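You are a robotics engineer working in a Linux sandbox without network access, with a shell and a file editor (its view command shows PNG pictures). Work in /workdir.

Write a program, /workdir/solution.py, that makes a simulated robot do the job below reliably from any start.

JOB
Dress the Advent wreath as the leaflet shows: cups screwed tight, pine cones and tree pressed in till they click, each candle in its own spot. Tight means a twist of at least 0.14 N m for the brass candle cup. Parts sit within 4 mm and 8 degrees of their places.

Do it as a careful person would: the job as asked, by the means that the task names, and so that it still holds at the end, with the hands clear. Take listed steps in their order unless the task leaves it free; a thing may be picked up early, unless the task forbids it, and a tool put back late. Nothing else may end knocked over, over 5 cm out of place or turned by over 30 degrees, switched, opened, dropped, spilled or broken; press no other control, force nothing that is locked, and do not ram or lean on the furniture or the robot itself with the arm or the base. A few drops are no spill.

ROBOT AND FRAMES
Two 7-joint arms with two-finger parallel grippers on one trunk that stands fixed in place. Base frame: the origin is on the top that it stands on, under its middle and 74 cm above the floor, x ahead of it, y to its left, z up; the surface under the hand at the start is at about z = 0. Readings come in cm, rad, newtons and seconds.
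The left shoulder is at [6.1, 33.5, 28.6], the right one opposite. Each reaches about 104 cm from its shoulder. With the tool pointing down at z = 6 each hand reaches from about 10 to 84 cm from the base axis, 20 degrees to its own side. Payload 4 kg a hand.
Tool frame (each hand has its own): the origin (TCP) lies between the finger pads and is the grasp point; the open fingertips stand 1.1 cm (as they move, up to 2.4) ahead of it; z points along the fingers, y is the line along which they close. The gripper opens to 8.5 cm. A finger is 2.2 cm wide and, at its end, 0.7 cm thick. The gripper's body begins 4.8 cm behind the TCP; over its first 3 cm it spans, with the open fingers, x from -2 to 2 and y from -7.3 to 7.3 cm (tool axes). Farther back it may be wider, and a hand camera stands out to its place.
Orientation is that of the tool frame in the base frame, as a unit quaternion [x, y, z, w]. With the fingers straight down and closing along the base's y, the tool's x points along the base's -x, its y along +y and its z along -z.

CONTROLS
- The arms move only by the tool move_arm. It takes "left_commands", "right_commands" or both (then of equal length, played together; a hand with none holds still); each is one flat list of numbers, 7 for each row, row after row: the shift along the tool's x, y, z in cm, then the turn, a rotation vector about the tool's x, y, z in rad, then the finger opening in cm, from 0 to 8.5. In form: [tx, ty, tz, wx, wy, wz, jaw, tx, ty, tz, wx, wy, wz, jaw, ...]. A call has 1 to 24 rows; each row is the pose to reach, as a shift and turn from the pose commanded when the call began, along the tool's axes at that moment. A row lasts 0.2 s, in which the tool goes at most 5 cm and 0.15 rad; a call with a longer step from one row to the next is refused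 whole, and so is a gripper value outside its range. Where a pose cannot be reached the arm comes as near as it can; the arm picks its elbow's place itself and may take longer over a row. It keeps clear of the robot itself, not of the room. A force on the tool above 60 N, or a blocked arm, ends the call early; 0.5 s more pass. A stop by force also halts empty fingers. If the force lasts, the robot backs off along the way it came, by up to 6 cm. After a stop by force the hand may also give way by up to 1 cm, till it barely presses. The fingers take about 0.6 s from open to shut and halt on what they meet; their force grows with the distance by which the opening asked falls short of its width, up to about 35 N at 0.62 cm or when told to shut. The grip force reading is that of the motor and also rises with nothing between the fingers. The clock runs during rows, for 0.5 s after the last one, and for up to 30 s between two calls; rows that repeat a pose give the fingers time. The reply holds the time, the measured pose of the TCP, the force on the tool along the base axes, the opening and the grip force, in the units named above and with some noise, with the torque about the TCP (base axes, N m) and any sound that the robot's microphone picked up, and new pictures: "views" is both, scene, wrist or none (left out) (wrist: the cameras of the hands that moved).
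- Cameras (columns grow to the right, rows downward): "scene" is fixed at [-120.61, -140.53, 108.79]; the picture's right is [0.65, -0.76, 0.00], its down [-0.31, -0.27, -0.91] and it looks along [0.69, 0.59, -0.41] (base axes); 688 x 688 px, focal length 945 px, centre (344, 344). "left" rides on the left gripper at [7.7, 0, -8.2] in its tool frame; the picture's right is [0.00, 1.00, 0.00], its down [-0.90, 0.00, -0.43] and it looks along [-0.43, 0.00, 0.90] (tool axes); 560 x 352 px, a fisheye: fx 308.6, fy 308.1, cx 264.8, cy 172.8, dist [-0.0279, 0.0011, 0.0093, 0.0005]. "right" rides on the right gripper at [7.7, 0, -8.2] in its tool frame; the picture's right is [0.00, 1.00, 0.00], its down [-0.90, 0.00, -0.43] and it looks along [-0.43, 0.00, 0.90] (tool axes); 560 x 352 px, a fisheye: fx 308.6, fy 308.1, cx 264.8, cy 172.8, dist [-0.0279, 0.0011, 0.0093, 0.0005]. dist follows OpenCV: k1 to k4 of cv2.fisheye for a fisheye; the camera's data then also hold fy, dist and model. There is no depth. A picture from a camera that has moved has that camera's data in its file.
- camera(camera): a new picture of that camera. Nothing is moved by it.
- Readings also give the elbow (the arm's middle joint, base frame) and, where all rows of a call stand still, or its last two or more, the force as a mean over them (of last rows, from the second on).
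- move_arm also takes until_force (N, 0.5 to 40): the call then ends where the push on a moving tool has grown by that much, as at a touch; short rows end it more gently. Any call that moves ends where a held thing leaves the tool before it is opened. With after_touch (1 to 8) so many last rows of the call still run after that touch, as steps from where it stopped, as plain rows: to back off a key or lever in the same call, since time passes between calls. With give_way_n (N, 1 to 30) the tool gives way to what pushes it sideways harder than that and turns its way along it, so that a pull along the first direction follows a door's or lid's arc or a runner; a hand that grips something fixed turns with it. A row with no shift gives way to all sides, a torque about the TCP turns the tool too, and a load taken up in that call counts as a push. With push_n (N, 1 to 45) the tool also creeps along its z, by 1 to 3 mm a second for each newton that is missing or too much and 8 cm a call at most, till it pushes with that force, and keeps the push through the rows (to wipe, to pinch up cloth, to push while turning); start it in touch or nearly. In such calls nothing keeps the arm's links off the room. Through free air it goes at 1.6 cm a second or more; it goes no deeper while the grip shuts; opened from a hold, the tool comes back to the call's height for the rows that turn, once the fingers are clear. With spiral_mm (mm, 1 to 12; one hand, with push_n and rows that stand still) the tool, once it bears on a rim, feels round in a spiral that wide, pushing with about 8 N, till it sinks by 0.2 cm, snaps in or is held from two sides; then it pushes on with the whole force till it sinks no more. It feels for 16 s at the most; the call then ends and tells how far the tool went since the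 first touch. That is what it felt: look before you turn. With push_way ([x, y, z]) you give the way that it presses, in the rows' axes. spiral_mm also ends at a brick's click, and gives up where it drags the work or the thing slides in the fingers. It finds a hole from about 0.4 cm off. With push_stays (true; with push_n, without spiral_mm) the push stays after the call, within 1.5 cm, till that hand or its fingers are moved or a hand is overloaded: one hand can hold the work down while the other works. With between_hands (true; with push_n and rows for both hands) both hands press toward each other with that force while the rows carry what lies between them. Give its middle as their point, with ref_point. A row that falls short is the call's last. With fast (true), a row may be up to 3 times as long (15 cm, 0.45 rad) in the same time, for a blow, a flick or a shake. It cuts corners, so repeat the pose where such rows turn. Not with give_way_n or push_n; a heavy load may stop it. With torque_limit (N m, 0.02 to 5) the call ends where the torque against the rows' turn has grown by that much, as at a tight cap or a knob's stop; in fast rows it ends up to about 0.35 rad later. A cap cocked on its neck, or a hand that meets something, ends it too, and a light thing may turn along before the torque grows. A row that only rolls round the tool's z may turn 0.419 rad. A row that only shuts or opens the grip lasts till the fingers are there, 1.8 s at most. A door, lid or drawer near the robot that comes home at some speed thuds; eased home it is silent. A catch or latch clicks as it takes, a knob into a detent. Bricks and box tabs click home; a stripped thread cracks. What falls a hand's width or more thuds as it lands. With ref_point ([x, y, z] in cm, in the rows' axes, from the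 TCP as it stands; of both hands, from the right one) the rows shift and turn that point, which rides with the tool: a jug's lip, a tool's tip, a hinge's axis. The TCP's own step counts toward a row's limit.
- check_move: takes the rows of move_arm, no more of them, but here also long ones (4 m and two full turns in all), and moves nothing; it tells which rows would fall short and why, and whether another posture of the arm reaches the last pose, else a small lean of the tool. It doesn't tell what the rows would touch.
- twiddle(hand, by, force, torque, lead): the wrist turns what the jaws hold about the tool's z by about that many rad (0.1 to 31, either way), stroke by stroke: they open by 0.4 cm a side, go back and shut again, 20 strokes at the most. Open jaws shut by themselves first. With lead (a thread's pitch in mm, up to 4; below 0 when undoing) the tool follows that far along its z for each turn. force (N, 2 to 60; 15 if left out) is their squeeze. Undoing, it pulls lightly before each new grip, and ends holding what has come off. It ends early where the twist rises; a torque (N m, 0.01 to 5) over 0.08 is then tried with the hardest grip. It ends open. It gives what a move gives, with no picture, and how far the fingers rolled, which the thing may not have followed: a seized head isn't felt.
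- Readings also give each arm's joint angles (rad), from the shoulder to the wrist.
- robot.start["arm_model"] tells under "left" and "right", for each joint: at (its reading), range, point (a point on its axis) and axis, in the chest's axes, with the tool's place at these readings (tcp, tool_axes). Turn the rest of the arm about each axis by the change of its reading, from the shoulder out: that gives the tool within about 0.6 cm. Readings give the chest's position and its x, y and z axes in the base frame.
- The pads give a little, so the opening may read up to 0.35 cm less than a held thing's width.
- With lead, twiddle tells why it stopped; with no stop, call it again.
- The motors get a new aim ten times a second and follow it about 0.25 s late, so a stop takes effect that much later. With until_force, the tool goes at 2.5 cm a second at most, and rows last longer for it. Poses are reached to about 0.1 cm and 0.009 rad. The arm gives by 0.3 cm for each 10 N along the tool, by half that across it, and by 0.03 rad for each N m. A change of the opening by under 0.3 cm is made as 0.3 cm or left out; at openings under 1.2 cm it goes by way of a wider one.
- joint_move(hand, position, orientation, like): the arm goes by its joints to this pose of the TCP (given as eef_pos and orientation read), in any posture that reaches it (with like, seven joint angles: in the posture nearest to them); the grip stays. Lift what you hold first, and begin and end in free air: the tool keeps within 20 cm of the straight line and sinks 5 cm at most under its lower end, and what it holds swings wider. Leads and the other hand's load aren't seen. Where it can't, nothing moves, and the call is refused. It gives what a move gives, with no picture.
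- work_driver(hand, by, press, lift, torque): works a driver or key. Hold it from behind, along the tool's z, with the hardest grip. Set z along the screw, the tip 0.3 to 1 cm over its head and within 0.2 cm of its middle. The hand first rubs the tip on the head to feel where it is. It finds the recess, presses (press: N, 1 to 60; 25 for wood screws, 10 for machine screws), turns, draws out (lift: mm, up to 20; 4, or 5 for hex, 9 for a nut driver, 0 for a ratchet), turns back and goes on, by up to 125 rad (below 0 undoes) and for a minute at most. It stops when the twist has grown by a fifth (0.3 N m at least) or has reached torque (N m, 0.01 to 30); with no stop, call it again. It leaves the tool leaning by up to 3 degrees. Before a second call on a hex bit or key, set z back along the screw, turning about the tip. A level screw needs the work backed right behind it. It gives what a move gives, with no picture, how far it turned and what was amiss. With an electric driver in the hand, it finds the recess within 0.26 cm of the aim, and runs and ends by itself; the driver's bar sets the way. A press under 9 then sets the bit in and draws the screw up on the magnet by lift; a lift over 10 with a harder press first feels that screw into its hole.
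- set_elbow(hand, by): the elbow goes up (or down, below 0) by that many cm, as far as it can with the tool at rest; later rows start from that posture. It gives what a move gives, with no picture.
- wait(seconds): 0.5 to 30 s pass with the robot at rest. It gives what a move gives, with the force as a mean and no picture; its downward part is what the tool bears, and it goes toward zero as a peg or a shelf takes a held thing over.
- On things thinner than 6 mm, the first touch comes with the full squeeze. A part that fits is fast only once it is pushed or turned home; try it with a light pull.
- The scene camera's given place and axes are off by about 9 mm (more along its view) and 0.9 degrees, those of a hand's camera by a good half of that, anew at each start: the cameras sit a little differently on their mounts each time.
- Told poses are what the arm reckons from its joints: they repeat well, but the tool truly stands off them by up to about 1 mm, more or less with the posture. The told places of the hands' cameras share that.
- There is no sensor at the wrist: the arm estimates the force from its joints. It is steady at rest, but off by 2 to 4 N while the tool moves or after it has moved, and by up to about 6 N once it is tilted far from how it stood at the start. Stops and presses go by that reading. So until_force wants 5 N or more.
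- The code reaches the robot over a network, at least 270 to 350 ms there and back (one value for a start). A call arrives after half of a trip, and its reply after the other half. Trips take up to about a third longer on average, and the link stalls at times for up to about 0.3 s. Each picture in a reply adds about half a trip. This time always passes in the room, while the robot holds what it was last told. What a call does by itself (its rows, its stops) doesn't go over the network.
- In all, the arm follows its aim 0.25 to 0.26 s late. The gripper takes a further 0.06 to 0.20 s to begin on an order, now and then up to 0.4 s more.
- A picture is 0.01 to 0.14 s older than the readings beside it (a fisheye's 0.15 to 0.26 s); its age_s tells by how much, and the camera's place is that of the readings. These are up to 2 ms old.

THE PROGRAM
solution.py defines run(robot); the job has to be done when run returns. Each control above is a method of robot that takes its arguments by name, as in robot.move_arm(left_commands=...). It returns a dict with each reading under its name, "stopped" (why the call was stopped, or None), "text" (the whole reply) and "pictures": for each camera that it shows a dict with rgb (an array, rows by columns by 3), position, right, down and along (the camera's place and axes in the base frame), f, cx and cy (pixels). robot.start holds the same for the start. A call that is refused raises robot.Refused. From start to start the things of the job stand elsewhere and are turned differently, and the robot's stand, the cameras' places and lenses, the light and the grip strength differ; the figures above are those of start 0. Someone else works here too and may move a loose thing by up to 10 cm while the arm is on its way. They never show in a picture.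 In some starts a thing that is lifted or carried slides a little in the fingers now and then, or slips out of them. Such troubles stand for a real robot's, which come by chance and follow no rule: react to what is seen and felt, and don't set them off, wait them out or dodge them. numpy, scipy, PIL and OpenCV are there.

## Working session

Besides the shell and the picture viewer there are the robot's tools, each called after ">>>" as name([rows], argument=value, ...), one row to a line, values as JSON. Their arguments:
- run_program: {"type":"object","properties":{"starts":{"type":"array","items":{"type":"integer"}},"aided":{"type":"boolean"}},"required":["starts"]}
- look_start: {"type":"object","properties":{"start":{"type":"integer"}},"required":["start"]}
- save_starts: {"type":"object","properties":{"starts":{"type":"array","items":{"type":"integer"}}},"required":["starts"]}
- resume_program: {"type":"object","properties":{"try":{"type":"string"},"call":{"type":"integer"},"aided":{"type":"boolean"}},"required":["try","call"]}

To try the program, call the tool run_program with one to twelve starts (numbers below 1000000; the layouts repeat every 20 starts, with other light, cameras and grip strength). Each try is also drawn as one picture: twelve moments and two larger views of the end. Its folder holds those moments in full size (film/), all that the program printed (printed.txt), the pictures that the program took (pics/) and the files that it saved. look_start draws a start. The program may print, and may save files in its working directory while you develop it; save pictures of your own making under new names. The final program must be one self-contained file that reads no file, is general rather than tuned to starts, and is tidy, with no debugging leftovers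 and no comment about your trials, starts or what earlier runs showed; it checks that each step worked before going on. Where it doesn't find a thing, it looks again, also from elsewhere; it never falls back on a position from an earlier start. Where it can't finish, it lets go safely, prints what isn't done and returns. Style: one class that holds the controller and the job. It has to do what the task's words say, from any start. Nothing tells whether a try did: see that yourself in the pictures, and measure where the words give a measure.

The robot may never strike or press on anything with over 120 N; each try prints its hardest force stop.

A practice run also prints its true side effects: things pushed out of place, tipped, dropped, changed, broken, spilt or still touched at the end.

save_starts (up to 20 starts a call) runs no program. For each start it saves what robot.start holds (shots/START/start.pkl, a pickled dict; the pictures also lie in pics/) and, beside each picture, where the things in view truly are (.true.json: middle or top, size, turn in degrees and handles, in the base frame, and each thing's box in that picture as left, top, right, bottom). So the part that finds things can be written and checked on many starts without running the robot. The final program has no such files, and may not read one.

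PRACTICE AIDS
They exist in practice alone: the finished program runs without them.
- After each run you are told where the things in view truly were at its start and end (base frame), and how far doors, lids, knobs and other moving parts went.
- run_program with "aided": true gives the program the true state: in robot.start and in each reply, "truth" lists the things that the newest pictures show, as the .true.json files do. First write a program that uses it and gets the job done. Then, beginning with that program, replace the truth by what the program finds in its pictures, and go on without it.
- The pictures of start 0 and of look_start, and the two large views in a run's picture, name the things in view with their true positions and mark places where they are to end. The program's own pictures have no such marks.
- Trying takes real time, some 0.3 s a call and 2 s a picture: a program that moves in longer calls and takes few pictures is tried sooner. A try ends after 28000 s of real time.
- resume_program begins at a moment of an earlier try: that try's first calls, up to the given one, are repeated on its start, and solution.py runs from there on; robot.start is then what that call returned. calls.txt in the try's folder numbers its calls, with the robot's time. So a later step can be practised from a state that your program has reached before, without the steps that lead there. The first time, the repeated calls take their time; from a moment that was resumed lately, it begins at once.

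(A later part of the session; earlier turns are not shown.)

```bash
        return self.unwound(hand, np.r_[place, np.arctan2(axes[0, 1], -axes[1, 1]), np.arctan2(-axes[2, 0], -axes[2, 2])])

    def posture(self, hand, pose):
        """Joint angles with the elbow straight up."""
        arm, axes = self.arm[hand], tool_axes(*pose[3:])
        upper, fore, wrist = arm.links
        out = pose[:3] - wrist * axes[:, 2] - arm.shoulder
        bearing = np.arctan2(out[1], out[0])
        elbow = np.arccos(np.clip((out @ out - upper ** 2 - fore ** 2) / (2 * upper * fore), -1, 1))
        pitch = np.arctan2(np.hypot(*out[:2]), out[2]) - np.arctan2(fore * np.sin(elbow), upper + fore * np.cos(elbow))
        rest = tool_axes(bearing, pitch + elbow - np.pi).T @ axes
        roll, bend = np.arctan2(-rest[1, 2], -rest[0, 2]), np.arccos(np.clip(rest[2, 2], -1, 1))
        spin = np.arctan2(-rest[2, 1], rest[2, 0])
        return np.array([-arm.side * bearing, pitch, 0, elbow, arm.side * roll, bend, arm.side * spin])

    def reaches(self, hand, pose):
        """Whether a pose is within the joints' ranges and clear of the other, parked hand."""
        q, side = self.posture(hand, pose), self.arm[hand].side
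        if min(side * pose[1], side * (pose[1] + 25 * leaning(*pose[3:])[1])) < -23:
            return False
        return abs(q[0]) < 2.4 and .3 < q[3] < 2.48 and abs(q[4]) < 2.2 and .2 < q[5] < 1.95 and abs(q[6]) < 2.7

    def call(self, control, hand, /, **arguments):
        """Run a control that moves a hand, and keep track of the commanded pose and of sounds."""
        aim, self.aim[hand] = self.aim[hand], self.measured(hand)
        self.now = getattr(self.robot, control)(**arguments)
        self.heard += str(self.now.get("heard") or "")
        followed = (control == "move_arm" and not self.now["stopped"] and "push_n" not in arguments
                    and np.linalg.norm(self.measured(hand)[0] - aim[0]) < .5)
        self.aim[hand] = aim if followed else self.measured(hand)
        return self.now["stopped"]

    def play(self, hand, frames, **options):
        """One move_arm call through these frames, each a place and axes."""
        place, axes = self.aim[hand]
        rows = [[*(axes.T @ (p - place)), *Rotation.from_matrix(axes.T @ a).as_rotvec(), self.jaw[hand]]
                for p, a in frames]
        self.aim[hand] = frames[-1]
        return self.call("move_arm", hand, **{hand + "_commands": np.ravel(rows).tolist()}, **options)

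    def between(self, hand, poses, step):
        """Poses one row apart along the corners given."""
        poses = [self.unwound(hand, pose) for pose in poses]
        rows = []
        for a, b in zip(poses, poses[1:]):
            count = max(np.linalg.norm(b[:3] - a[:3]) / step, np.hypot(*(b[3:] - a[3:])) / .12)
            if count > 1e-3:
                rows += list(np.linspace(a, b, int(np.ceil(count)) + 1)[1:])
        return rows or poses[-1:]

    def move(self, hand, *poses, step=4.0, **options):
        """Go through the poses on straight lines; tells why it stopped, if it did."""
        frames = [(row[:3], tool_axes(*row[3:])) for row in self.between(hand, [self.pose(hand), *poses], step)]
        while frames:
            place, axes = self.aim[hand]
            turn = Rotation.from_matrix(axes.T @ frames[0][1]).as_rotvec()
            count = int(max(np.linalg.norm(frames[0][0] - place) / 4.5, np.linalg.norm(turn) / .14)) + 1
            frames[:0] = [(place + (frames[0][0] - place) * share, axes @ Rotation.from_rotvec(turn * share).as_matrix())
                          for share in np.arange(1, count) / count]
            stopped = self.play(hand, frames[:24], **options)
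            if stopped or not self.arrived(hand, frames[:24][-1][0], 3.0):
                return stopped
            frames = frames[24:]
        return None

    def arrived(self, hand, pose, within=.6):
        return np.linalg.norm(self.measured(hand)[0] - pose[:3]) < within

    def shift(self, hand, by, **options):
        return self.move(hand, self.pose(hand) + np.r_[by, 0, 0], **options)

    def rise_to(self, hand, height):
        if self.pose(hand)[2] < height - .5:
            self.shift(hand, (height - self.pose(hand)[2]) * UP)

    def stay(self, hand, rows=1, jaw=None, **options):
        if jaw is not None:
            self.jaw[hand] = float(np.clip(jaw, 0, 8.5))
        return self.play(hand, [self.aim[hand]] * rows, **options)

    def settle(self, hand, pose):
        """Take out what the arm misses a place by."""
        for _ in range(3):
            miss = pose[:3] - self.measured(hand)[0]
            if np.linalg.norm(miss[:2]) < .035:
                break
            self.shift(hand, miss)

    def press(self, hand, force, rows, **options):
        stopped = self.stay(hand, rows, push_n=force, push_way=(self.aim[hand][1].T @ -UP).tolist(), **options)
        self.log("press", force, options, self.measured(hand)[0], self.now[hand + "_wrist_force"], self.heard)
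        return stopped

    def swing(self, hand, pose):
        """Go to a pose in free air by the joints, ending with the elbow up; tells whether there was a way."""
        self.log("swing", hand, pose)
        try:
            self.call("joint_move", hand, hand=hand, position=pose[:3].tolist(), like=self.posture(hand, pose).tolist(),
                      orientation=Rotation.from_matrix(tool_axes(*pose[3:])).as_quat().tolist())
        except self.robot.Refused:
            return False
        return True

    # ---------------------------------------------------------------- room for the hand

    def spot(self, angle, z, wreath=None):
        x, y, bow = self.wreath if wreath is None else wreath
        return np.array([x, y, z]) + (0 if angle is None else RING * heading(bow + np.radians(angle)))

    def posts(self):
        return np.vstack([surface([(2.4, 1.1), (3.6, 1.1), (4.5, .3)], self.spot(angle, 0))
                          for kind, angle in STEPS if kind == "cup"])

    def bow(self):
        return surface([(1, 3), (5.4, 3), (5.4, 0)], self.spot(None, 0) + 13 * heading(self.wreath[2]), UP, 1.0)

    def obstacles(self, but=None):
        """Points on all that stands in the way."""
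        points = [self.fixtures, self.surroundings]
        if self.wreath is not None:
            fir = surface([(2.4, 10.2), (4.3, 10.8), (4.9, 12.2), (4.3, 13.6), (1, 14.2)], self.spot(None, 0), UP, 1.0)
            points += [fir, self.bow(), self.posts()]
        points += [surface(OUTLINE[part.kind], part.foot, part.axis) for part in self.parts
                   if all(part is not other for other in (but, *self.held.values()))]
        return np.vstack(points)

    def floor(self, points):
        """Height of the table, board or plate under each point."""
        height = np.zeros(points.shape[:-1])
        for board in self.boards:
            height[np.abs(seen_from(board, points)).max(axis=0) < 14] = BOARD_TOP
        if self.wreath is not None:
            height[np.hypot(*seen_from(self.wreath, points)) < 13] = PLATE_TOP
        return height

    def room(self, pose, gap, obstacles, part=None):
        """Least distance of the hand, and of a part that it carries, from the obstacles; below 0 if on the floor."""
        axes, boxes = tool_axes(*pose[3:]), hand_boxes(gap)
        local = (obstacles - pose[:3]) @ axes
        local = local[np.abs(local[:, :2]).max(axis=1) < 14]
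        room = box_distance(local, boxes)
        corners = [(box[i, 0], side * box[1, 1], box[1, 2]) for box in boxes for i in (0, 1) for side in (-1, 1)]
        low = pose[:3] + corners @ axes.T
        if part is not None:
            foot, axis = part.in_hand
            tall, wide = np.max(OUTLINE[part.kind], axis=0)
            along = (local - foot) @ axis
            off = np.linalg.norm(local - foot - along[:, None] * axis, axis=1) - wide
            room = min(room, np.maximum(off, np.maximum(-along, along - tall)).min(initial=9.0))
            ends = pose[:3] + np.array([foot, foot + tall * axis]) @ axes.T
            low = np.vstack([low, ends - wide * np.hypot(*(axes @ axis)[:2]) * UP])
        height = (low[:, 2] - self.floor(low)).min()
        return room if height > .1 else min(room, height - .1)

    def ease(self, hand, pose, gap, obstacles, rise):
        """How well a pose, and the way straight down to it, suit the hand; None if they do not."""
        way = [above(pose, height) for height in (0, rise / 3, rise)]
        if not all(self.reaches(hand, row) for row in way):
            return None
        room = 4.0
        for row in way:
            room = min(room, self.room(row, gap, obstacles))
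            if room < .1:
                return None
        return min(room, 1.2) + .1 * room - .12 * abs(self.posture(hand, pose)[6])

    def travel(self, hand, pose):
        """Up, across and down, as low as is safe."""
        start, obstacles = self.pose(hand), self.obstacles()
        gap = self.gap(hand) if self.held[hand] else max(self.jaw[hand], self.gap(hand))
        best = None
        for height in max(start[2], pose[2]) + np.arange(0, 26, 2.0):
            corners = [np.r_[start[:2], height, start[3:]], np.r_[pose[:2], height, pose[3:]]]
            rows = self.between(hand, corners, 2.0)
            room = min(self.room(row, gap, obstacles, self.held[hand]) for row in rows)
            score = min(room, 1.8) - .5 * sum(not self.reaches(hand, row) for row in rows)
            if best is None or score > best[0] + .05:
                best = score, corners
            if score >= 1.8:
                break
        self.log("travel", hand, pose, "height", best[1][0][2], "score", best[0])
        stopped = self.move(hand, *best[1], step=3.0 if self.held[hand] else 4.0)
        self.check_grip(hand)
        if not stopped and not self.arrived(hand, best[1][1], 1.0):
            self.rise_to(hand, 30)
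            self.swing(hand, np.r_[pose[:2], max(pose[2], 30), pose[3:]])
        if not stopped and not self.arrived(hand, pose, .3):
            stopped = self.move(hand, np.r_[pose[:2], self.pose(hand)[2], pose[3:]], pose)
            self.check_grip(hand)
        if stopped or not self.arrived(hand, pose):
            raise RuntimeError(f"the {hand} hand did not get to its place")

    def home(self, hand):
        return np.multiply(SURVEY[0], (1, self.arm[hand].side, 1, 1, 1))

    def straighten(self, hand):
        """Bring the elbow back up and the wrist off its limits, in free air."""
        pose = self.pose(hand)
        q, now = self.posture(hand, pose), np.array(self.now[hand + "_joint angles"])
        if np.abs(q - now).max() > .45 or abs(q[6]) > 2.7:
            self.rise_to(hand, 26)
            pose = self.pose(hand)
            if not self.swing(hand, np.r_[pose[:3], self.bearing(hand, pose), 0]):
                self.rise_to(hand, 32)
                self.swing(hand, self.home(hand))

    def park(self, hand):
        if not self.arrived(hand, self.home(hand), 1.0):
            self.straighten(hand)
            self.travel(hand, self.home(hand))

    def use(self, hand):
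        """Get the other hand out of the way and this one ready."""
        self.park(HANDS[hand == "left"])
        self.straighten(hand)

    # ---------------------------------------------------------------- cameras

    def look(self, hand):
        picture = self.robot.camera(camera=hand)["pictures"][hand]
        u, _, v = np.linalg.svd(np.stack([picture[name] for name in ("right", "down", "along")], axis=1))
        if self.held[hand]:
            self.follow_held(hand)
        return SimpleNamespace(hand=hand, rgb=cv2.GaussianBlur(picture["rgb"], (0, 0), .7), axes=u @ v,
                               place=np.array(picture["position"]), focal=np.array([picture["f"], picture["fy"]]),
                               centre=np.array([picture["cx"], picture["cy"]]), dist=np.array(picture["dist"]),
                               tool=self.measured(hand), gap=self.gap(hand), shares=None)

    def eye(self, view):
        """The camera's true place and axes."""
        mount = self.mount[view.hand]
        return view.place + view.axes @ mount[:3], view.axes @ cv2.Rodrigues(mount[3:])[0]

    def project(self, view, points):
        place, axes = self.eye(view)
        local = (points - place) @ axes
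        off = np.hypot(local[..., 0], local[..., 1]) + 1e-9
        angle = np.arctan2(off, local[..., 2])
        bent = angle * np.polyval([*view.dist[::-1], 1], np.minimum(angle, 1.3) ** 2)
        return view.centre + view.focal * local[..., :2] * (bent / off)[..., None]

    def at_height(self, view, pixels, z):
        """Where the rays of these pixels meet a level plane."""
        place, axes = self.eye(view)
        flat = (pixels - view.centre) / view.focal
        bent = angle = np.linalg.norm(flat, axis=-1, keepdims=True) + 1e-9
        for _ in range(5):
            angle = bent / np.polyval([*view.dist[::-1], 1], angle ** 2)
        rays = np.concatenate([flat / bent * np.sin(angle), np.cos(angle)], axis=-1) @ axes.T
        return place + rays * (z - place[2]) / np.minimum(rays[..., 2:], -1e-3)

    def looking_at(self, point, yaw, distance, slant):
        """The pose whose camera looks at a point from that far, slanted from straight above."""
        tilt = slant - .445
        return np.r_[point + distance * leaning(yaw, slant) - tool_axes(yaw, tilt) @ (7.7, 0, -8.2), yaw, tilt]

    def hidden(self, view, part=None):
        """Mask of the pixels that the fingers cover, and the parts in front of this one."""
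        mask, eye = np.zeros(view.rgb.shape[:2], np.uint8), self.eye(view)[0]
        place, axes = view.tool
        for (low, high), side in product(hand_boxes(view.gap + .2)[:6], (-1, 1)):
            points = np.array(list(product(*np.linspace(low, high, 4).T))) * (1, side, 1)
            paint(mask, [self.project(view, place + points @ axes.T)] * 2)
        for other in self.parts if part else ():
            nearer = np.linalg.norm(middle_of(other) - eye) < np.linalg.norm(middle_of(part) - eye)
            if nearer and np.linalg.norm(middle_of(other) - middle_of(part)) > 1.5:
                paint(mask, self.project(view, rings(other)))
        return mask

    # ---------------------------------------------------------------- colours and outlines

    def shares(self, view, rgb):
        """How likely pixels are to show each of the COLOURS."""
        tints = tint(rgb) - self.table[view.hand]
        light, glare = tints[..., 0], np.clip((rgb.max(axis=-1, keepdims=True) - np.float32(243)) / 200, 0, 1)
        odds = []
        for dimmest, dim, bright, spread in COLOURS.values():
            share = np.clip((light - dim[0]) / (bright[0] - dim[0]), 0, 1)[..., None]
            off = tints[..., 1:] - np.float32(dim[1:]) - share * np.float32(np.subtract(bright, dim)[1:])
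            misfit = (off ** 2 / (np.float32(spread) ** 2 + glare ** 2)).sum(axis=-1)
            misfit += ((light - np.clip(light, dimmest, bright[0])) / .1) ** 2
            odds.append((1 + misfit / 6) ** -4 / np.sqrt(np.prod(spread) * (bright[0] - dimmest)))
        return dict(zip(COLOURS, odds / (sum(odds) + .1)))

    def votes(self, views, points):
        """For each colour, the share of the views in which each point has it."""
        total, count = 0, .3
        for view in views:
            if view.shares is None:
                half = cv2.resize(view.rgb, None, fx=.5, fy=.5, interpolation=cv2.INTER_AREA)
                view.shares = np.float32(np.dstack(list(self.shares(view, half).values())))
            pixels = self.project(view, points)
            seen = (sample(self.hidden(view), pixels, 1) == 0) & (np.linalg.norm(points - view.place, axis=-1) < 75)
            total, count = total + seen[..., None] * sample(view.shares, pixels / 2 - .25), count + seen
        return dict(zip(COLOURS, np.moveaxis(total / count[..., None], -1, 0)))

    def contour(self, view, part):
        """Pixels along the outline that a part should have, their outward normals, and its points there."""
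        points = rings(part)
        pixels = self.project(view, points)
        corner = pixels.min(axis=(0, 1)) - 2
        size = pixels.max(axis=(0, 1)) + 2 - corner
        zoom = 300 / size.max()
        mask = paint(np.zeros(np.ceil(zoom * size[::-1]).astype(int), np.uint8), zoom * (pixels - corner))
        edge = max(cv2.findContours(mask, cv2.RETR_EXTERNAL, cv2.CHAIN_APPROX_NONE)[0], key=len)[:, 0]
        edge = ndimage.gaussian_filter1d(edge.astype(float), 2.5, axis=0, mode="wrap") / zoom + corner
        along = (np.roll(edge, -2, axis=0) - np.roll(edge, 2, axis=0))[::10]
        normals = along[:, ::-1] * (-1, 1) / (np.linalg.norm(along, axis=1, keepdims=True) + 1e-9)
        nearest = cKDTree(pixels.reshape(-1, 2)).query(edge[::10])[1]
        keep = nearest >= (points.shape[1] if part.sunk and part.kind in CANDLES else 0)
        return edge[::10][keep], normals[keep], points.reshape(-1, 3)[nearest[keep]]

    def edges(self, view, part, hidden, within):
        """For points on a part's outline, how far out the picture's edge lies and how sure that is."""
        pixels, normals, points = self.contour(view, part)
        free = (sample(hidden, pixels + 2 * normals, 1) == 0) & (sample(hidden, pixels - 2 * normals, 1) == 0)
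        if not free.any():
            return None
        pixels, normals, points = pixels[free], normals[free], points[free]
        scale = view.focal[0] / np.linalg.norm(points.mean(axis=0) - view.place)
        sigma = max(within * scale, .8)
        step = max(.5, sigma / 5)
        reach = int(2.5 * sigma / step) + 8
        offsets = step * np.arange(-reach, reach + 1)
        lines = pixels[:, None] + offsets[:, None] * normals[:, None]
        rgb = sample(view.rgb, lines).astype(np.float32)
        shares = self.shares(view, rgb)
        like = shares[part.kind] + .6 * shares.get(MISTAKEN_FOR.get(part.kind), 0)
        bare = (points - part.foot) @ part.axis < BARE.get(part.kind, -1)
        like[bare] = 1 - shares["table"][bare]
        like = ndimage.uniform_filter1d(like, 5, axis=1)
        change = (rgb[:, 9:-5] - rgb[:, 5:-9]) / (rgb.mean(axis=(1, 2), keepdims=True) + 30)
        contrast = np.sqrt(.25 * change.mean(axis=2) ** 2 + 2 * (np.diff(change, axis=2) ** 2).sum(axis=2))
        edge = contrast * (.05 + like[:, 2:-12]) * (1 - .75 * like[:, 12:-2]) * (sample(hidden, lines[:, 7:-7], 1) == 0)
        odds = (edge / (edge.max(axis=1, keepdims=True) + .02)) ** 3 * np.exp(-.5 * (offsets[7:-7] / sigma) ** 2)
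        return SimpleNamespace(view=view, points=points, normals=normals, scale=scale, sure=odds.max(axis=1),
                               off=odds @ offsets[7:-7] / (odds.sum(axis=1) + 1e-9))

    def fit(self, parts, views, freedom, pivot, within):
        """Move parts as one body till their outlines lie on the pictures' edges.

        Freedom lists the likely twists about the pivot. Gives how well the outlines agree, and the twist made.
        """
        pairs = [(view, part, self.hidden(view, part)) for view in views for part in parts
                 if (np.abs(self.project(view, middle_of(part)) - view.centre) < view.centre + 50).all()]
        freedom, total, sure = np.array(freedom, float), np.zeros(len(freedom)), np.zeros(1)
        for within in np.geomspace(within, .06, 7):
            found = [edge for edge in (self.edges(*pair, within) for pair in pairs) if edge]
            if not found:
                return 0.0, total @ freedom
            slopes = np.hstack([self.slopes(edge, freedom, pivot) for edge in found])
            sure, off = np.hstack([edge.sure for edge in found]), np.hstack([edge.off for edge in found])
            weighted = slopes * np.hstack([.3 * edge.sure / (1 + (.05 * edge.scale) ** 2) for edge in found])
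            step = np.linalg.solve(weighted @ slopes.T + np.eye(len(freedom)), 1.3 * weighted @ off - total)
            total += step
            shift, turn = (step @ freedom)[:3], Rotation.from_rotvec((step @ freedom)[3:])
            for part in parts:
                part.foot, part.axis = pivot + shift + turn.apply(part.foot - pivot), turn.apply(part.axis)
            pivot = pivot + shift
        return sure.sum() / (len(sure) + 10), total @ freedom

    def slopes(self, edge, twists, pivot):
        """How many pixels each twist moves each point of an outline outward."""
        moved = edge.points + .01 * (twists[:, None, :3] + np.cross(twists[:, None, 3:], edge.points - pivot))
        return 100 * ((self.project(edge.view, moved) - self.project(edge.view, edge.points)) * edge.normals).sum(axis=2)

    # ---------------------------------------------------------------- finding the wreath

    def holes(self, view):
        """Pixels of the round dark dots with light wood all round them."""
        grey = view.rgb[..., 0].astype(np.float32)
        wood = cv2.morphologyEx(grey, cv2.MORPH_CLOSE, cv2.getStructuringElement(cv2.MORPH_ELLIPSE, (33, 33)))
        _, _, boxes, middles = cv2.connectedComponentsWithStats((grey < .55 * wood).astype(np.uint8))
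        found = []
        for area, middle in zip(boxes[1:, cv2.CC_STAT_AREA], middles[1:]):
            if not 8 <= area <= 900:
                continue
            point = self.at_height(view, middle, PLATE_TOP)
            rim, ring = (self.project(view, point + r * circle(UP, 24)).astype(np.float32) for r in (.4, .72))
            around = sample(grey, ring)
            if not .45 < area / (cv2.contourArea(rim) + 1e-6) < 1.6 or around.min() < max(.72 * np.median(around), 60):
                continue
            inside = cv2.fillPoly(np.zeros(grey.shape, np.uint8), [np.round(ring).astype(np.int32)], 1) > 0
            dark = np.clip((.8 - grey[inside] / np.median(around)) / .35, 0, 1)
            if dark.sum() > .6 * area:
                found.append(dark @ np.argwhere(inside)[:, ::-1] / dark.sum())
        return np.reshape(found, (-1, 2))

    def hole_matches(self, views, within):
        """The wreath's holes as seen: each a view, a place on the wreath and a pixel."""
        matches = []
        for view in views:
            pixels = self.holes(view)
            points = self.at_height(view, pixels, PLATE_TOP)
            for angle in (None, 0, 90, 180, 270):
                off = np.linalg.norm(points - self.spot(angle, PLATE_TOP), axis=1)
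                if off.min(initial=99) < within:
                    matches.append((view, angle, pixels[off.argmin()]))
        return matches

    def hole_misses(self, matches, wreath):
        return np.ravel([self.project(view, self.spot(angle, PLATE_TOP, wreath)) - pixel for view, angle, pixel in matches])

    def set_wreath(self, wreath):
        self.wreath = wreath
        for part in self.parts:
            if part.step:
                part.foot, part.axis = self.spot(part.step[1], SEAT[part.kind][1]), UP

    def find_wreath(self, views):
        """Roughly, as a ring of fir round a wooden plate with a red bow at its rim."""
        def stencils(ahead, aside):
            out = np.hypot(ahead, aside)
            return np.abs(out - 12) < 1.4, np.abs(out - 12) < 1.4, out < 9.5, (np.abs(ahead - 14) < 1.3) & (np.abs(aside) < 3.5)

        votes = self.votes(views, GRID + 3.5 * UP)
        layers = votes["fir"], votes["fir"], 1 - votes["fir"] - votes["table"], votes["red"] + votes["pink"]
        wreath, score = best_match(layers, stencils, range(0, 360, 5))
        self.log("find_wreath", wreath, score)
        if score < .5:
            raise RuntimeError("the wreath is not to be seen")
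        self.set_wreath(wreath)

    def calibrate(self, hand):
        """Fit the camera's mount, and the wreath's place, to the holes as seen from several sides."""
        self.use(hand)
        middle, views = self.spot(None, 0), []
        for turn, height in ((-2.0, 24), (-1.3, 13), (0, 13), (1.3, 13), (2.0, 24)):
            yaw = self.bearing(hand, middle) + turn
            self.travel(hand, np.r_[middle - heading(yaw) + height * UP, yaw, 0])
            views.append(self.look(hand))
        matches = self.hole_matches(views, 2.5)
        if len(matches) < 10:
            raise RuntimeError("the wreath's holes are not to be seen")

        def misses(x):
            self.mount[hand] = x[:6]
            return np.r_[self.hole_misses(matches, x[6:]), x[:3] / 2, x[3:6] / .04]

        fit = least_squares(misses, np.r_[self.mount[hand], self.wreath], loss="soft_l1", f_scale=.5, x_scale="jac")
        self.log("calibrate", hand, len(matches), fit.x, "rms", np.std(fit.fun))
        if np.median(np.abs(fit.fun)) > .8:
            self.mount[hand] = np.zeros(6)
            raise RuntimeError("the views of the wreath's holes do not agree")
        self.mount[hand], self.wreath = fit.x[:6], fit.x[6:]
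        self.calibrated.add(hand)

    def track_wreath(self, views, within):
        """Correct the wreath's place by its holes and the parts fixed on it; tells whether they were seen."""
        fixed = [part for part in self.parts if part.step and part.kind not in CANDLES]
        freedom = TWISTS[[0, 1, 5]] * np.c_[[within, within, within / 10]]
        score, twist = self.fit(fixed, views, freedom, self.spot(None, 0), within)
        self.set_wreath(self.wreath + twist[[0, 1, 5]] * (score > .3))
        matches, before = self.hole_matches(views, .5 + within), self.wreath
        stiffness = np.array([1, 1, 8]) * (8 if score > .3 else .3)
        fit = least_squares(lambda x: np.r_[self.hole_misses(matches, x), (x - before) * stiffness], before, loss="soft_l1")
        self.set_wreath(fit.x)
        self.log("wreath", len(matches), "score", score, "twist", twist[[0, 1, 5]], "holes", fit.x - before, self.wreath)
        return score > .3 or len(matches) >= 2

    # ---------------------------------------------------------------- finding the rest

    def find_surroundings(self, views):
        """The table's edges, the leaflet that leans on it, and the two boards."""
        def leaflet(ahead, aside):
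            wide, end = np.abs(aside) < 20.5, np.abs(np.abs(aside) - 23) < 1.6
            return wide & (np.abs(ahead - 1.5) < 1.5), wide & (np.abs(ahead + 1.5) < 1.5), end & (np.abs(ahead - 1) < 2)

        def board(ahead, aside):
            out = np.maximum(np.abs(ahead), np.abs(aside))
            return np.abs(out - 12) < 1.5, np.abs(out - 15.5) < 1.5, out < 13

        table = self.votes(views, GRID)["table"]
        xs, ys = GRID[(table > .5).sum(axis=1) > 12, 0, 0], GRID[0, (table > .5).sum(axis=0) > 12, 1]
        self.bounds = far, right, left = xs.max() + 2, ys.min() - 2, ys.max() + 2
        self.leaflet, score = best_match((1 - table, table, table), leaflet, range(-40, 41, 2))
        x, y, yaw = self.leaflet
        sheet = [(x, y, 0) + aside * heading(yaw + np.pi / 2) + up * leaning(yaw, .5)
                 for aside in np.arange(-21, 21.1, 1.5) for up in np.arange(0, 30.1, 1.5)]
        walls = [np.mgrid[far:far + 1, right:left:2.5, 2:45:2.5], np.mgrid[0:far:2.5, left:left + 1, 2:45:2.5],
                 np.mgrid[0:far:2.5, right:right + 1, 2:20:2.5]]
        self.surroundings = np.vstack([sheet, *(wall.reshape(3, -1).T for wall in walls)])
        self.log("leaflet", self.leaflet, score, "bounds", self.bounds)
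        votes = self.votes(views, GRID + BOARD_TOP * UP)
        wood, allowed = votes["board"] + .5 * votes["plate"], np.abs(GRID[..., 1] - (left + right) / 2) < (left - right) / 2
        self.boards = []
        for _ in range(2):
            for other in (self.wreath, *self.boards):
                allowed &= np.hypot(*seen_from(other, GRID)) > 22
            place, score = best_match((wood, 1 - wood, wood), board, range(-45, 46, 3), allowed)
            self.log("board", place, score)
            if score > .5:
                self.boards.append(place)

    def in_the_open(self, points):
        """Which points lie over the table and not behind the leaflet."""
        far, right, left = self.bounds
        ahead, aside = seen_from(self.leaflet, points)
        behind = (ahead > .55 * points[..., 2] - .7) & (np.abs(aside) < 22 + .5 * np.maximum(ahead, 0))
        return (points[..., 0] < far - 2) & (points[..., 1] > right + 2) & (points[..., 1] < left - 2) & ~behind

    def standing(self, kind, point, views, within):
        """The best fit of a part that stands upright near a point, on what is under it or in a hole."""
        floor, fits = self.floor(point[None])[0], []
        for sunk in {SOCKET[kind] if floor else 0, 0 if 0 in RESTS[kind] else SOCKET[kind]}:
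            part = new_part(kind, np.r_[point[:2], floor - sunk], UP, sunk)
            part.score = self.fit([part], views, TWISTS[:2], part.foot, within)[0]
            fits.append(part)
        return max(fits, key=lambda part: part.score)

    def fit_freely(self, part, views, within):
        freedom = np.vstack([TWISTS[:3], np.c_[np.zeros((2, 3)), .4 * across(part.axis)]])
        part.score = self.fit([part], views, freedom, middle_of(part), within)[0]
        return part

    def any_way_up(self, kind, point, views):
        """The best fit of a part with its middle near a point."""
        half = OUTLINE[kind][-1][0] / 2
        axes = [UP, -UP] + [leaning(yaw, lean) for yaw in np.radians(range(0, 360, 45)) for lean in (.8, 1.7)]
        fits = sorted((self.fit_freely(new_part(kind, point - half * axis, axis), views, 1.2) for axis in axes),
                      key=lambda part: -part.score)[:2]
        fits += [new_part(kind, part.foot + 2 * half * part.axis, -part.axis) for part in fits]
        return max((self.fit_freely(part, views, .5) for part in fits), key=lambda part: part.score)

    def best_views(self, views, point, count):
        clear = [view for view in views if not sample(self.hidden(view), self.project(view, point + 1.5 * circle(UP, 4)), 1).any()]
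        return sorted(clear, key=lambda view: np.linalg.norm(view.place - point))[:count]

    def seeds(self, volume, points, count):
        """The middles of the strongest blobs of votes."""
        volume, seeds = ndimage.gaussian_filter(volume, .6), []
        while len(seeds) < count and volume.max() > .3:
            peak = np.unravel_index(volume.argmax(), volume.shape)
            distance = np.linalg.norm(points[..., :2] - points[peak][:2], axis=-1)
            labels = ndimage.label((volume > .75 * volume[peak]) & (distance < 8), np.ones((3, 3, 3)))[0]
            blob = labels == labels[peak]
            seeds.append(np.average(points[blob], axis=0, weights=volume[blob] ** 4))
            volume[:, ndimage.binary_dilation(blob.any(axis=0), iterations=2)] = 0
        return seeds

    def missing(self, kind):
        return sum(step[0] == kind for step in STEPS) - sum(part.kind == kind for part in self.parts)

    def admit(self, candidates, least):
        """Take on the best candidates that are still wanted and overlap no other part."""
        def core(part):
            return part.foot + np.linspace(1, OUTLINE[part.kind][-1][0] - 1, 8)[:, None] * part.axis

        for part in sorted(candidates, key=lambda part: -part.score):
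            apart = all(cKDTree(core(other)).query(core(part))[0].min() > 1.4 for other in self.parts)
            if part.score > least and self.missing(part.kind) and apart and self.in_the_open(middle_of(part)):
                self.parts.append(part)

    def find_parts(self, views):
        """The loose parts: first those upright in their boards, then the others in any pose."""
        self.parts = [part for part in self.parts if part.step]
        points = GRID + np.arange(1, 9, 1.3)[:, None, None, None] * UP
        votes = self.votes(views, points)

        def away_from(things, distance):
            return cKDTree(np.vstack(things)).query(points, distance_upper_bound=distance)[0] > distance

        def seeds(kind, spare):
            known = [surface(OUTLINE[part.kind], part.foot, part.axis) for part in self.parts]
            volume = votes[kind] * free * away_from([self.fixtures, *known], 1.6)
            if kind in ("red", "pink", "cup"):
                volume *= away_from([self.posts() if kind == "cup" else self.bow()], 1.2)
            return [(seed, self.best_views(views, seed, 5)) for seed in self.seeds(volume, points, self.missing(kind) + spare)]

        free = self.in_the_open(points) & (points[..., 2] > self.floor(points) + .3)
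        self.admit([self.standing(kind, seed, near, 1.0) for kind in OUTLINE if self.missing(kind)
                    for seed, near in seeds(kind, 2) if self.floor(seed[None])[0] == BOARD_TOP], .45)
        for part in self.parts:
            part.examined = True
        self.admit([self.any_way_up(kind, seed, near) for kind in OUTLINE if self.missing(kind)
                    for seed, near in seeds(kind, 2)], .25)
        self.log("parts", *(f"\n      {p.kind} {p.foot} {p.axis} {p.score:.2f} {p.examined}" for p in self.parts if not p.step))

    def survey(self, count):
        """Look the table over with both hands, each time from somewhat different places."""
        views, vary = [], (0, 1, -1)[count % 3]
        for hand in HANDS:
            self.use(hand)
            self.rise_to(hand, 30)
            self.jaw[hand], side = 8.5, self.arm[hand].side
            for pose in SURVEY:
                if self.move(hand, np.add(pose, (vary, -2 * abs(vary), 0, .35 * vary, 0)) * (1, side, 1, side, 1)):
                    raise RuntimeError(f"the {hand} hand met something while it looked round")
                views.append(self.look(hand))
            self.table[hand] = table_tint(views[-len(SURVEY):])
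        self.find_wreath(views)
        for hand in reversed(HANDS):
            if hand not in self.calibrated:
                self.calibrate(hand)
        self.track_wreath(views, .8)
        self.find_surroundings(views)
        self.find_parts(views)

    def examine(self, part):
        """Look at a part closely from three sides, and put its pose right."""
        middle, obstacles = middle_of(part), self.obstacles()
        for hand, distance in product(sorted(HANDS, key=lambda hand: -self.arm[hand].side * (middle[1] - 5)), (25, 31, 37)):
            poses = [self.looking_at(middle, self.bearing(hand, middle) + turn, distance, .35) for turn in np.arange(-2, 2.1, .25)]
            poses = [pose for pose in poses if (self.ease(hand, pose, 7, obstacles, 3) or 0) > .9]
            if len(poses) > 1 and poses[-1][3] - poses[0][3] > 1.4:
                break
        else:
            raise RuntimeError(f"the {part.kind} lies where it cannot be seen closely")
        self.use(hand)
        self.jaw[hand], views = 7.0, []
        for pose in (poses[0], poses[len(poses) // 2], poses[-1]):
            self.travel(hand, pose)
            views.append(self.look(hand))
        self.parts = [other for other in self.parts if other is not part]
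        best = max(self.fit_freely(part, views, .7), self.any_way_up(part.kind, middle, views), key=lambda fit: fit.score)
        upright = self.standing(part.kind, middle_of(best), views, .7)
        if best.axis[2] > .9 and upright.score > best.score - .06:
            best = upright
        self.log("examined", part.kind, best.foot, best.axis, best.score, "upright", upright.score)
        if best.score < .3:
            raise RuntimeError(f"the {part.kind} is not where it seemed to be")
        best.examined = True
        self.parts.append(best)

    def locate(self, hand, part, within):
        """Check that a part is still in its place, and correct that place."""
        score, twist = self.fit([part], [self.look(hand)], TWISTS[:2], part.foot, within)
        self.log("locate", part.kind, score, twist[:2])
        return score > .24 and np.linalg.norm(twist) < 2.5 * within

    # ---------------------------------------------------------------- planning a grasp

    def reach_past(self, kind, grip, skew):
        """How far the fingertips can pass a grip at this skew to the part and touch it nowhere else."""
        height, most, width = grip
        points = surface(OUTLINE[kind], -height * UP, UP, .35) @ tool_axes(0, skew)
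        for past in np.arange(most, .25, -.15):
            if box_distance(points + (fingertip(width) - past) * UP, hand_boxes(width)) > -.15:
                return past
        return 0

    def grasp_pose(self, part, grasp):
        """None where the floor leaves the fingers too little hold."""
        height, _, width = grasp.grip
        point, axes = part.foot + height * part.axis, tool_axes(grasp.yaw, grasp.tilt)
        floor = self.floor(point + np.outer((-1, 0, 1), (width / 2 + 1.6) * axes[:, 1])).max()
        past = min(grasp.past, (point[2] - floor - .2 - 1.1 * abs(np.sin(grasp.tilt))) / np.cos(grasp.tilt))
        return np.r_[point - (fingertip(width) - past) * axes[:, 2], grasp.yaw, grasp.tilt] if past > .25 else None

    def holding_pose(self, in_hand, foot, yaw, lean=0.0):
        """The pose in which a held part has its foot at a place and leans toward yaw by so much."""
        own_foot, axis = in_hand
        tilt = wrap(lean - np.arctan2(axis[0], -axis[2]))
        return np.r_[foot - tool_axes(yaw, tilt) @ own_foot, yaw, tilt]

    def best_seating(self, hand, in_hand, gap, goals, obstacles):
        """Of goals, each a foot, a yaw and a lean, the one that suits the hand best: its ease and the goal."""
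        poses = [(self.holding_pose(in_hand, *goal), goal) for goal in goals]
        rated = [(self.ease(hand, pose, gap + .6, obstacles, 5), goal) for pose, goal in poses if abs(pose[4]) < 1.25]
        return max((pair for pair in rated if pair[0] is not None), key=lambda pair: pair[0], default=None)

    def upright_at(self, foot):
        return [(foot, yaw, 0) for yaw in np.radians(range(0, 360, 15))]

    def plan_grasp(self, part, goals, hands=HANDS):
        """The best grasp with which a part can be taken up and brought to one of the goals, or None."""
        obstacles, best = self.obstacles(but=part), None
        toward = np.arctan2(part.axis[1], part.axis[0])
        yaws = np.radians(range(0, 360, 15)) if abs(part.axis[2]) > .99 else (toward, toward + np.pi)
        options = [(2.5 * abs(skew) + .4 * (skew != 0) + 1.5 * rank
                    + max(0, np.linalg.norm((part.foot - self.arm[hand].shoulder)[:2]) - 48) / 8, hand, grip, skew)
                   for hand in hands for rank, grip in enumerate(GRIPS[part.kind])
                   for skew in np.radians(np.arange(-172.5, 181, 7.5))]
        for cost, hand, grip, skew in sorted(options):
            if best and 3.2 - cost < best.merit:
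                break
            past, rated = self.reach_past(part.kind, grip, skew), []
            for yaw in yaws if past else ():
                tilt = wrap(skew + np.arctan2(part.axis @ heading(yaw), part.axis[2]))
                grasp = SimpleNamespace(hand=hand, grip=grip, past=past, yaw=yaw, tilt=tilt)
                pose = self.grasp_pose(part, grasp) if abs(tilt) < 1.2 else None
                ease = None if pose is None else self.ease(hand, pose, grip[2] + 1.8, obstacles, 6)
                if ease is not None:
                    rated.append((ease, pose, grasp))
            if rated:
                ease, pose, grasp = max(rated, key=lambda entry: entry[0])
                axes = tool_axes(*pose[3:])
                seating = self.best_seating(hand, ((part.foot - pose[:3]) @ axes, part.axis @ axes), grip[2], goals, obstacles)
                if seating and (not best or ease + seating[0] - cost > best.merit):
                    best, grasp.merit, grasp.goal = grasp, ease + seating[0] - cost, seating[1]
        self.log("plan", part.kind, part.foot, part.axis, best and {k: np.round(v, 2).tolist() if k not in ("hand", "goal") else v for k, v in vars(best).items()})
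        return best

    def free_spot(self, hand, part):
        """A flat place with room all round it, at a handy distance from the shoulder."""
        points = GRID[self.in_the_open(GRID)]
        points[:, 2] = self.floor(points)
        around = self.floor(points[:, None] + 7.5 * circle(UP, 12))
        points = points[(around == points[:, 2:]).all(axis=1) & (points[:, 2] < PLATE_TOP)]
        room = cKDTree(self.obstacles(but=part)[:, :2]).query(points[:, :2])[0]
        reach = np.linalg.norm((points - self.arm[hand].shoulder)[:, :2], axis=1)
        merit = np.minimum(room, 12) - np.abs(reach - 44) / 4 + np.minimum(self.arm[hand].side * points[:, 1] + 10, 0)
        return points[merit.argmax()]

    # ---------------------------------------------------------------- handling

    def follow_held(self, hand):
        part, (place, axes) = self.held[hand], self.measured(hand)
        part.foot, part.axis = place + axes @ part.in_hand[0], axes @ part.in_hand[1]
        return part.foot

    def forget(self, hand):
        self.parts = [part for part in self.parts if part is not self.held[hand]]
        self.held[hand] = None

    def check_grip(self, hand):
        if self.held[hand] and self.gap(hand) < .5 or "left the tool" in (self.now["stopped"] or ""):
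            self.log("LOST", self.held[hand] and self.held[hand].kind)
            self.forget(hand)
            raise RuntimeError(f"a part slipped out of the {hand} hand")

    def check_held(self, view):
        """See whether the held part has slid or turned in the fingers."""
        part, (place, axes) = self.held[view.hand], view.tool
        freedom = [np.r_[.4 * UP, 0, 0, 0], np.r_[.1 * np.cross(axes[:, 1], UP), 0, 0, 0], np.r_[.04 * axes[:, 1], 0, 0, 0],
                   np.r_[0, 0, 0, .05 * axes[:, 1]], np.r_[0, 0, 0, .03 * np.cross(axes[:, 1], UP)]]
        before = part.foot
        score = self.fit([part], [view], freedom, part.foot + part.grasp.grip[0] * part.axis, .35)[0]
        self.log("held", part.kind, score, (part.foot - before) @ axes, part.axis @ axes)
        if score > .25 and np.linalg.norm(part.foot - before) > .22:
            part.in_hand = (part.foot - place) @ axes, part.axis @ axes
        self.follow_held(view.hand)

    def close_on(self, part, grasp):
        """Go down round a part, looking on the way, and shut the fingers on it."""
        hand, width = grasp.hand, grasp.grip[2]
        pose = self.grasp_pose(part, grasp)
        self.jaw[hand] = width + 1.8
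        self.travel(hand, above(pose, 6))
        for within in (.5, .25):
            pose = self.grasp_pose(part, grasp) if self.locate(hand, part, within) else None
            if pose is None:
                raise RuntimeError(f"the {part.kind} is no longer in its place")
            if self.move(hand, np.r_[pose[:2], self.pose(hand)[2], pose[3:]], pose, step=.5, until_force=10):
                raise RuntimeError(f"the hand met something on its way to the {part.kind}")
        self.settle(hand, pose)
        self.stay(hand, jaw=0)
        self.log("gripped", self.gap(hand), "at", pose)
        if not width - .7 < self.gap(hand) < width + .6:
            self.stay(hand, jaw=max(width, self.gap(hand)) + 1.5)
            raise RuntimeError(f"the fingers did not close on the {part.kind} as they should")
        place, axes = self.measured(hand)
        part.grasp, part.origin = grasp, self.pose(hand)
        part.in_hand = (part.foot - place) @ axes * (1, 0, 1), part.axis @ axes * (1, 0, 1)
        self.held[hand] = part

    def pick(self, part, grasp):
        self.use(grasp.hand)
        self.close_on(part, grasp)
        part.sunk = 0
        self.shift(grasp.hand, 2.5 * UP, step=1.0)
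        self.check_grip(grasp.hand)

    def release(self, hand):
        self.follow_held(hand)
        self.held[hand] = None
        self.stay(hand, jaw=self.gap(hand) + .7)
        self.shift(hand, 6 * UP, step=2.0)

    def set_down(self, hand, pose):
        """Lower the held part to a pose till it bears, and let it go."""
        part = self.held[hand]
        self.travel(hand, above(pose, 4))
        self.move(hand, above(pose, -.8), step=.3, until_force=6)
        self.check_grip(hand)
        if self.pose(hand)[2] > pose[2] + 1.0 and abs(pose[4]) < .3:
            self.press(hand, 10, 2, spiral_mm=4)
        self.release(hand)
        part.examined = False

    def rearrange(self, part):
        """Put a part that cannot go straight to its seat on a free spot, as near to upright as can be."""
        spots = {hand: self.free_spot(hand, part) for hand in HANDS}
        for lean, hand in product(RESTS[part.kind], sorted(HANDS, key=lambda hand: np.linalg.norm(spots[hand] - part.foot))):
            spot, goals = spots[hand], []
            lowest = rings(new_part(part.kind, np.zeros(3), leaning(0, lean)))[..., 2].min()
            for turn in (-2.0, -1.6, -1.2, 1.2, 1.6, 2.0) if lean else np.arange(-2.4, 2.5, .3):
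                yaw = self.bearing(hand, spot) + turn
                foot = spot - lowest * UP - OUTLINE[part.kind][-1][0] / 2 * np.sin(lean) * heading(yaw)
                goals += [(foot, yaw, lean), (foot, yaw + np.pi, -lean)]
            grasp = self.plan_grasp(part, goals, [hand])
            if grasp:
                self.pick(part, grasp)
                self.set_down(hand, self.holding_pose(part.in_hand, *grasp.goal))
                return
        raise RuntimeError(f"the {part.kind} cannot be grasped where it is")

    def fetch(self, kind, angle):
        """Take up a part of this kind so that it can go into its seat; gives the hand."""
        for _ in range(10):
            loose = [part for part in self.parts if part.kind == kind and not part.step]
            if not loose:
                raise RuntimeError(f"no loose {kind} is to be seen")
            part = min(loose, key=lambda part: (part.axis[2] > .99, np.linalg.norm(part.foot[:2] - self.wreath[:2])))
            if not part.examined:
                self.examine(part)
                continue
            grasp = self.plan_grasp(part, self.upright_at(self.spot(angle, SEAT[kind][1])))
            if grasp:
                self.pick(part, grasp)
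                return grasp.hand
            self.rearrange(part)
        raise RuntimeError(f"the {kind} could not be brought into a pose to work from")

    def insert(self, hand, angle):
        """Bring the held part over its seat and feel it in."""
        part = self.held[hand]
        mouth, home = SEAT[part.kind]
        for spiral in (4, 6, 8):
            goals = self.upright_at(self.spot(angle, home))
            seating = self.best_seating(hand, part.in_hand, self.gap(hand), goals, self.obstacles())
            yaw = (seating[1] if seating else part.grasp.goal)[1]

            def over(height):
                return self.holding_pose(part.in_hand, self.spot(angle, mouth + height), yaw)

            for height in (6, 12):
                self.travel(hand, over(height))
                view = self.look(hand)
                self.check_held(view)
                if self.track_wreath([view], .5):
                    break
            else:
                raise RuntimeError("the wreath is no longer in its place")
            self.move(hand, over(1.3), step=1.5)
            self.check_grip(hand)
            self.check_held(self.look(hand))
            self.move(hand, over(.6))
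            self.settle(hand, over(.6))
            self.heard = ""
            self.move(hand, above(self.pose(hand), home - mouth - 1.1), step=.15, until_force=6)
            self.check_grip(hand)
            self.log("touch", self.follow_held(hand), self.spot(angle, mouth), self.now[hand + "_wrist_force"], self.heard)
            if self.follow_held(hand)[2] > mouth - .35:
                self.press(hand, 10, 2, spiral_mm=spiral)
                self.check_grip(hand)
            if "snap" in self.heard or home - .4 < self.follow_held(hand)[2] < mouth - .35:
                return
            self.shift(hand, 3 * UP, step=1.0)
        raise RuntimeError(f"the {part.kind} did not find its seat")

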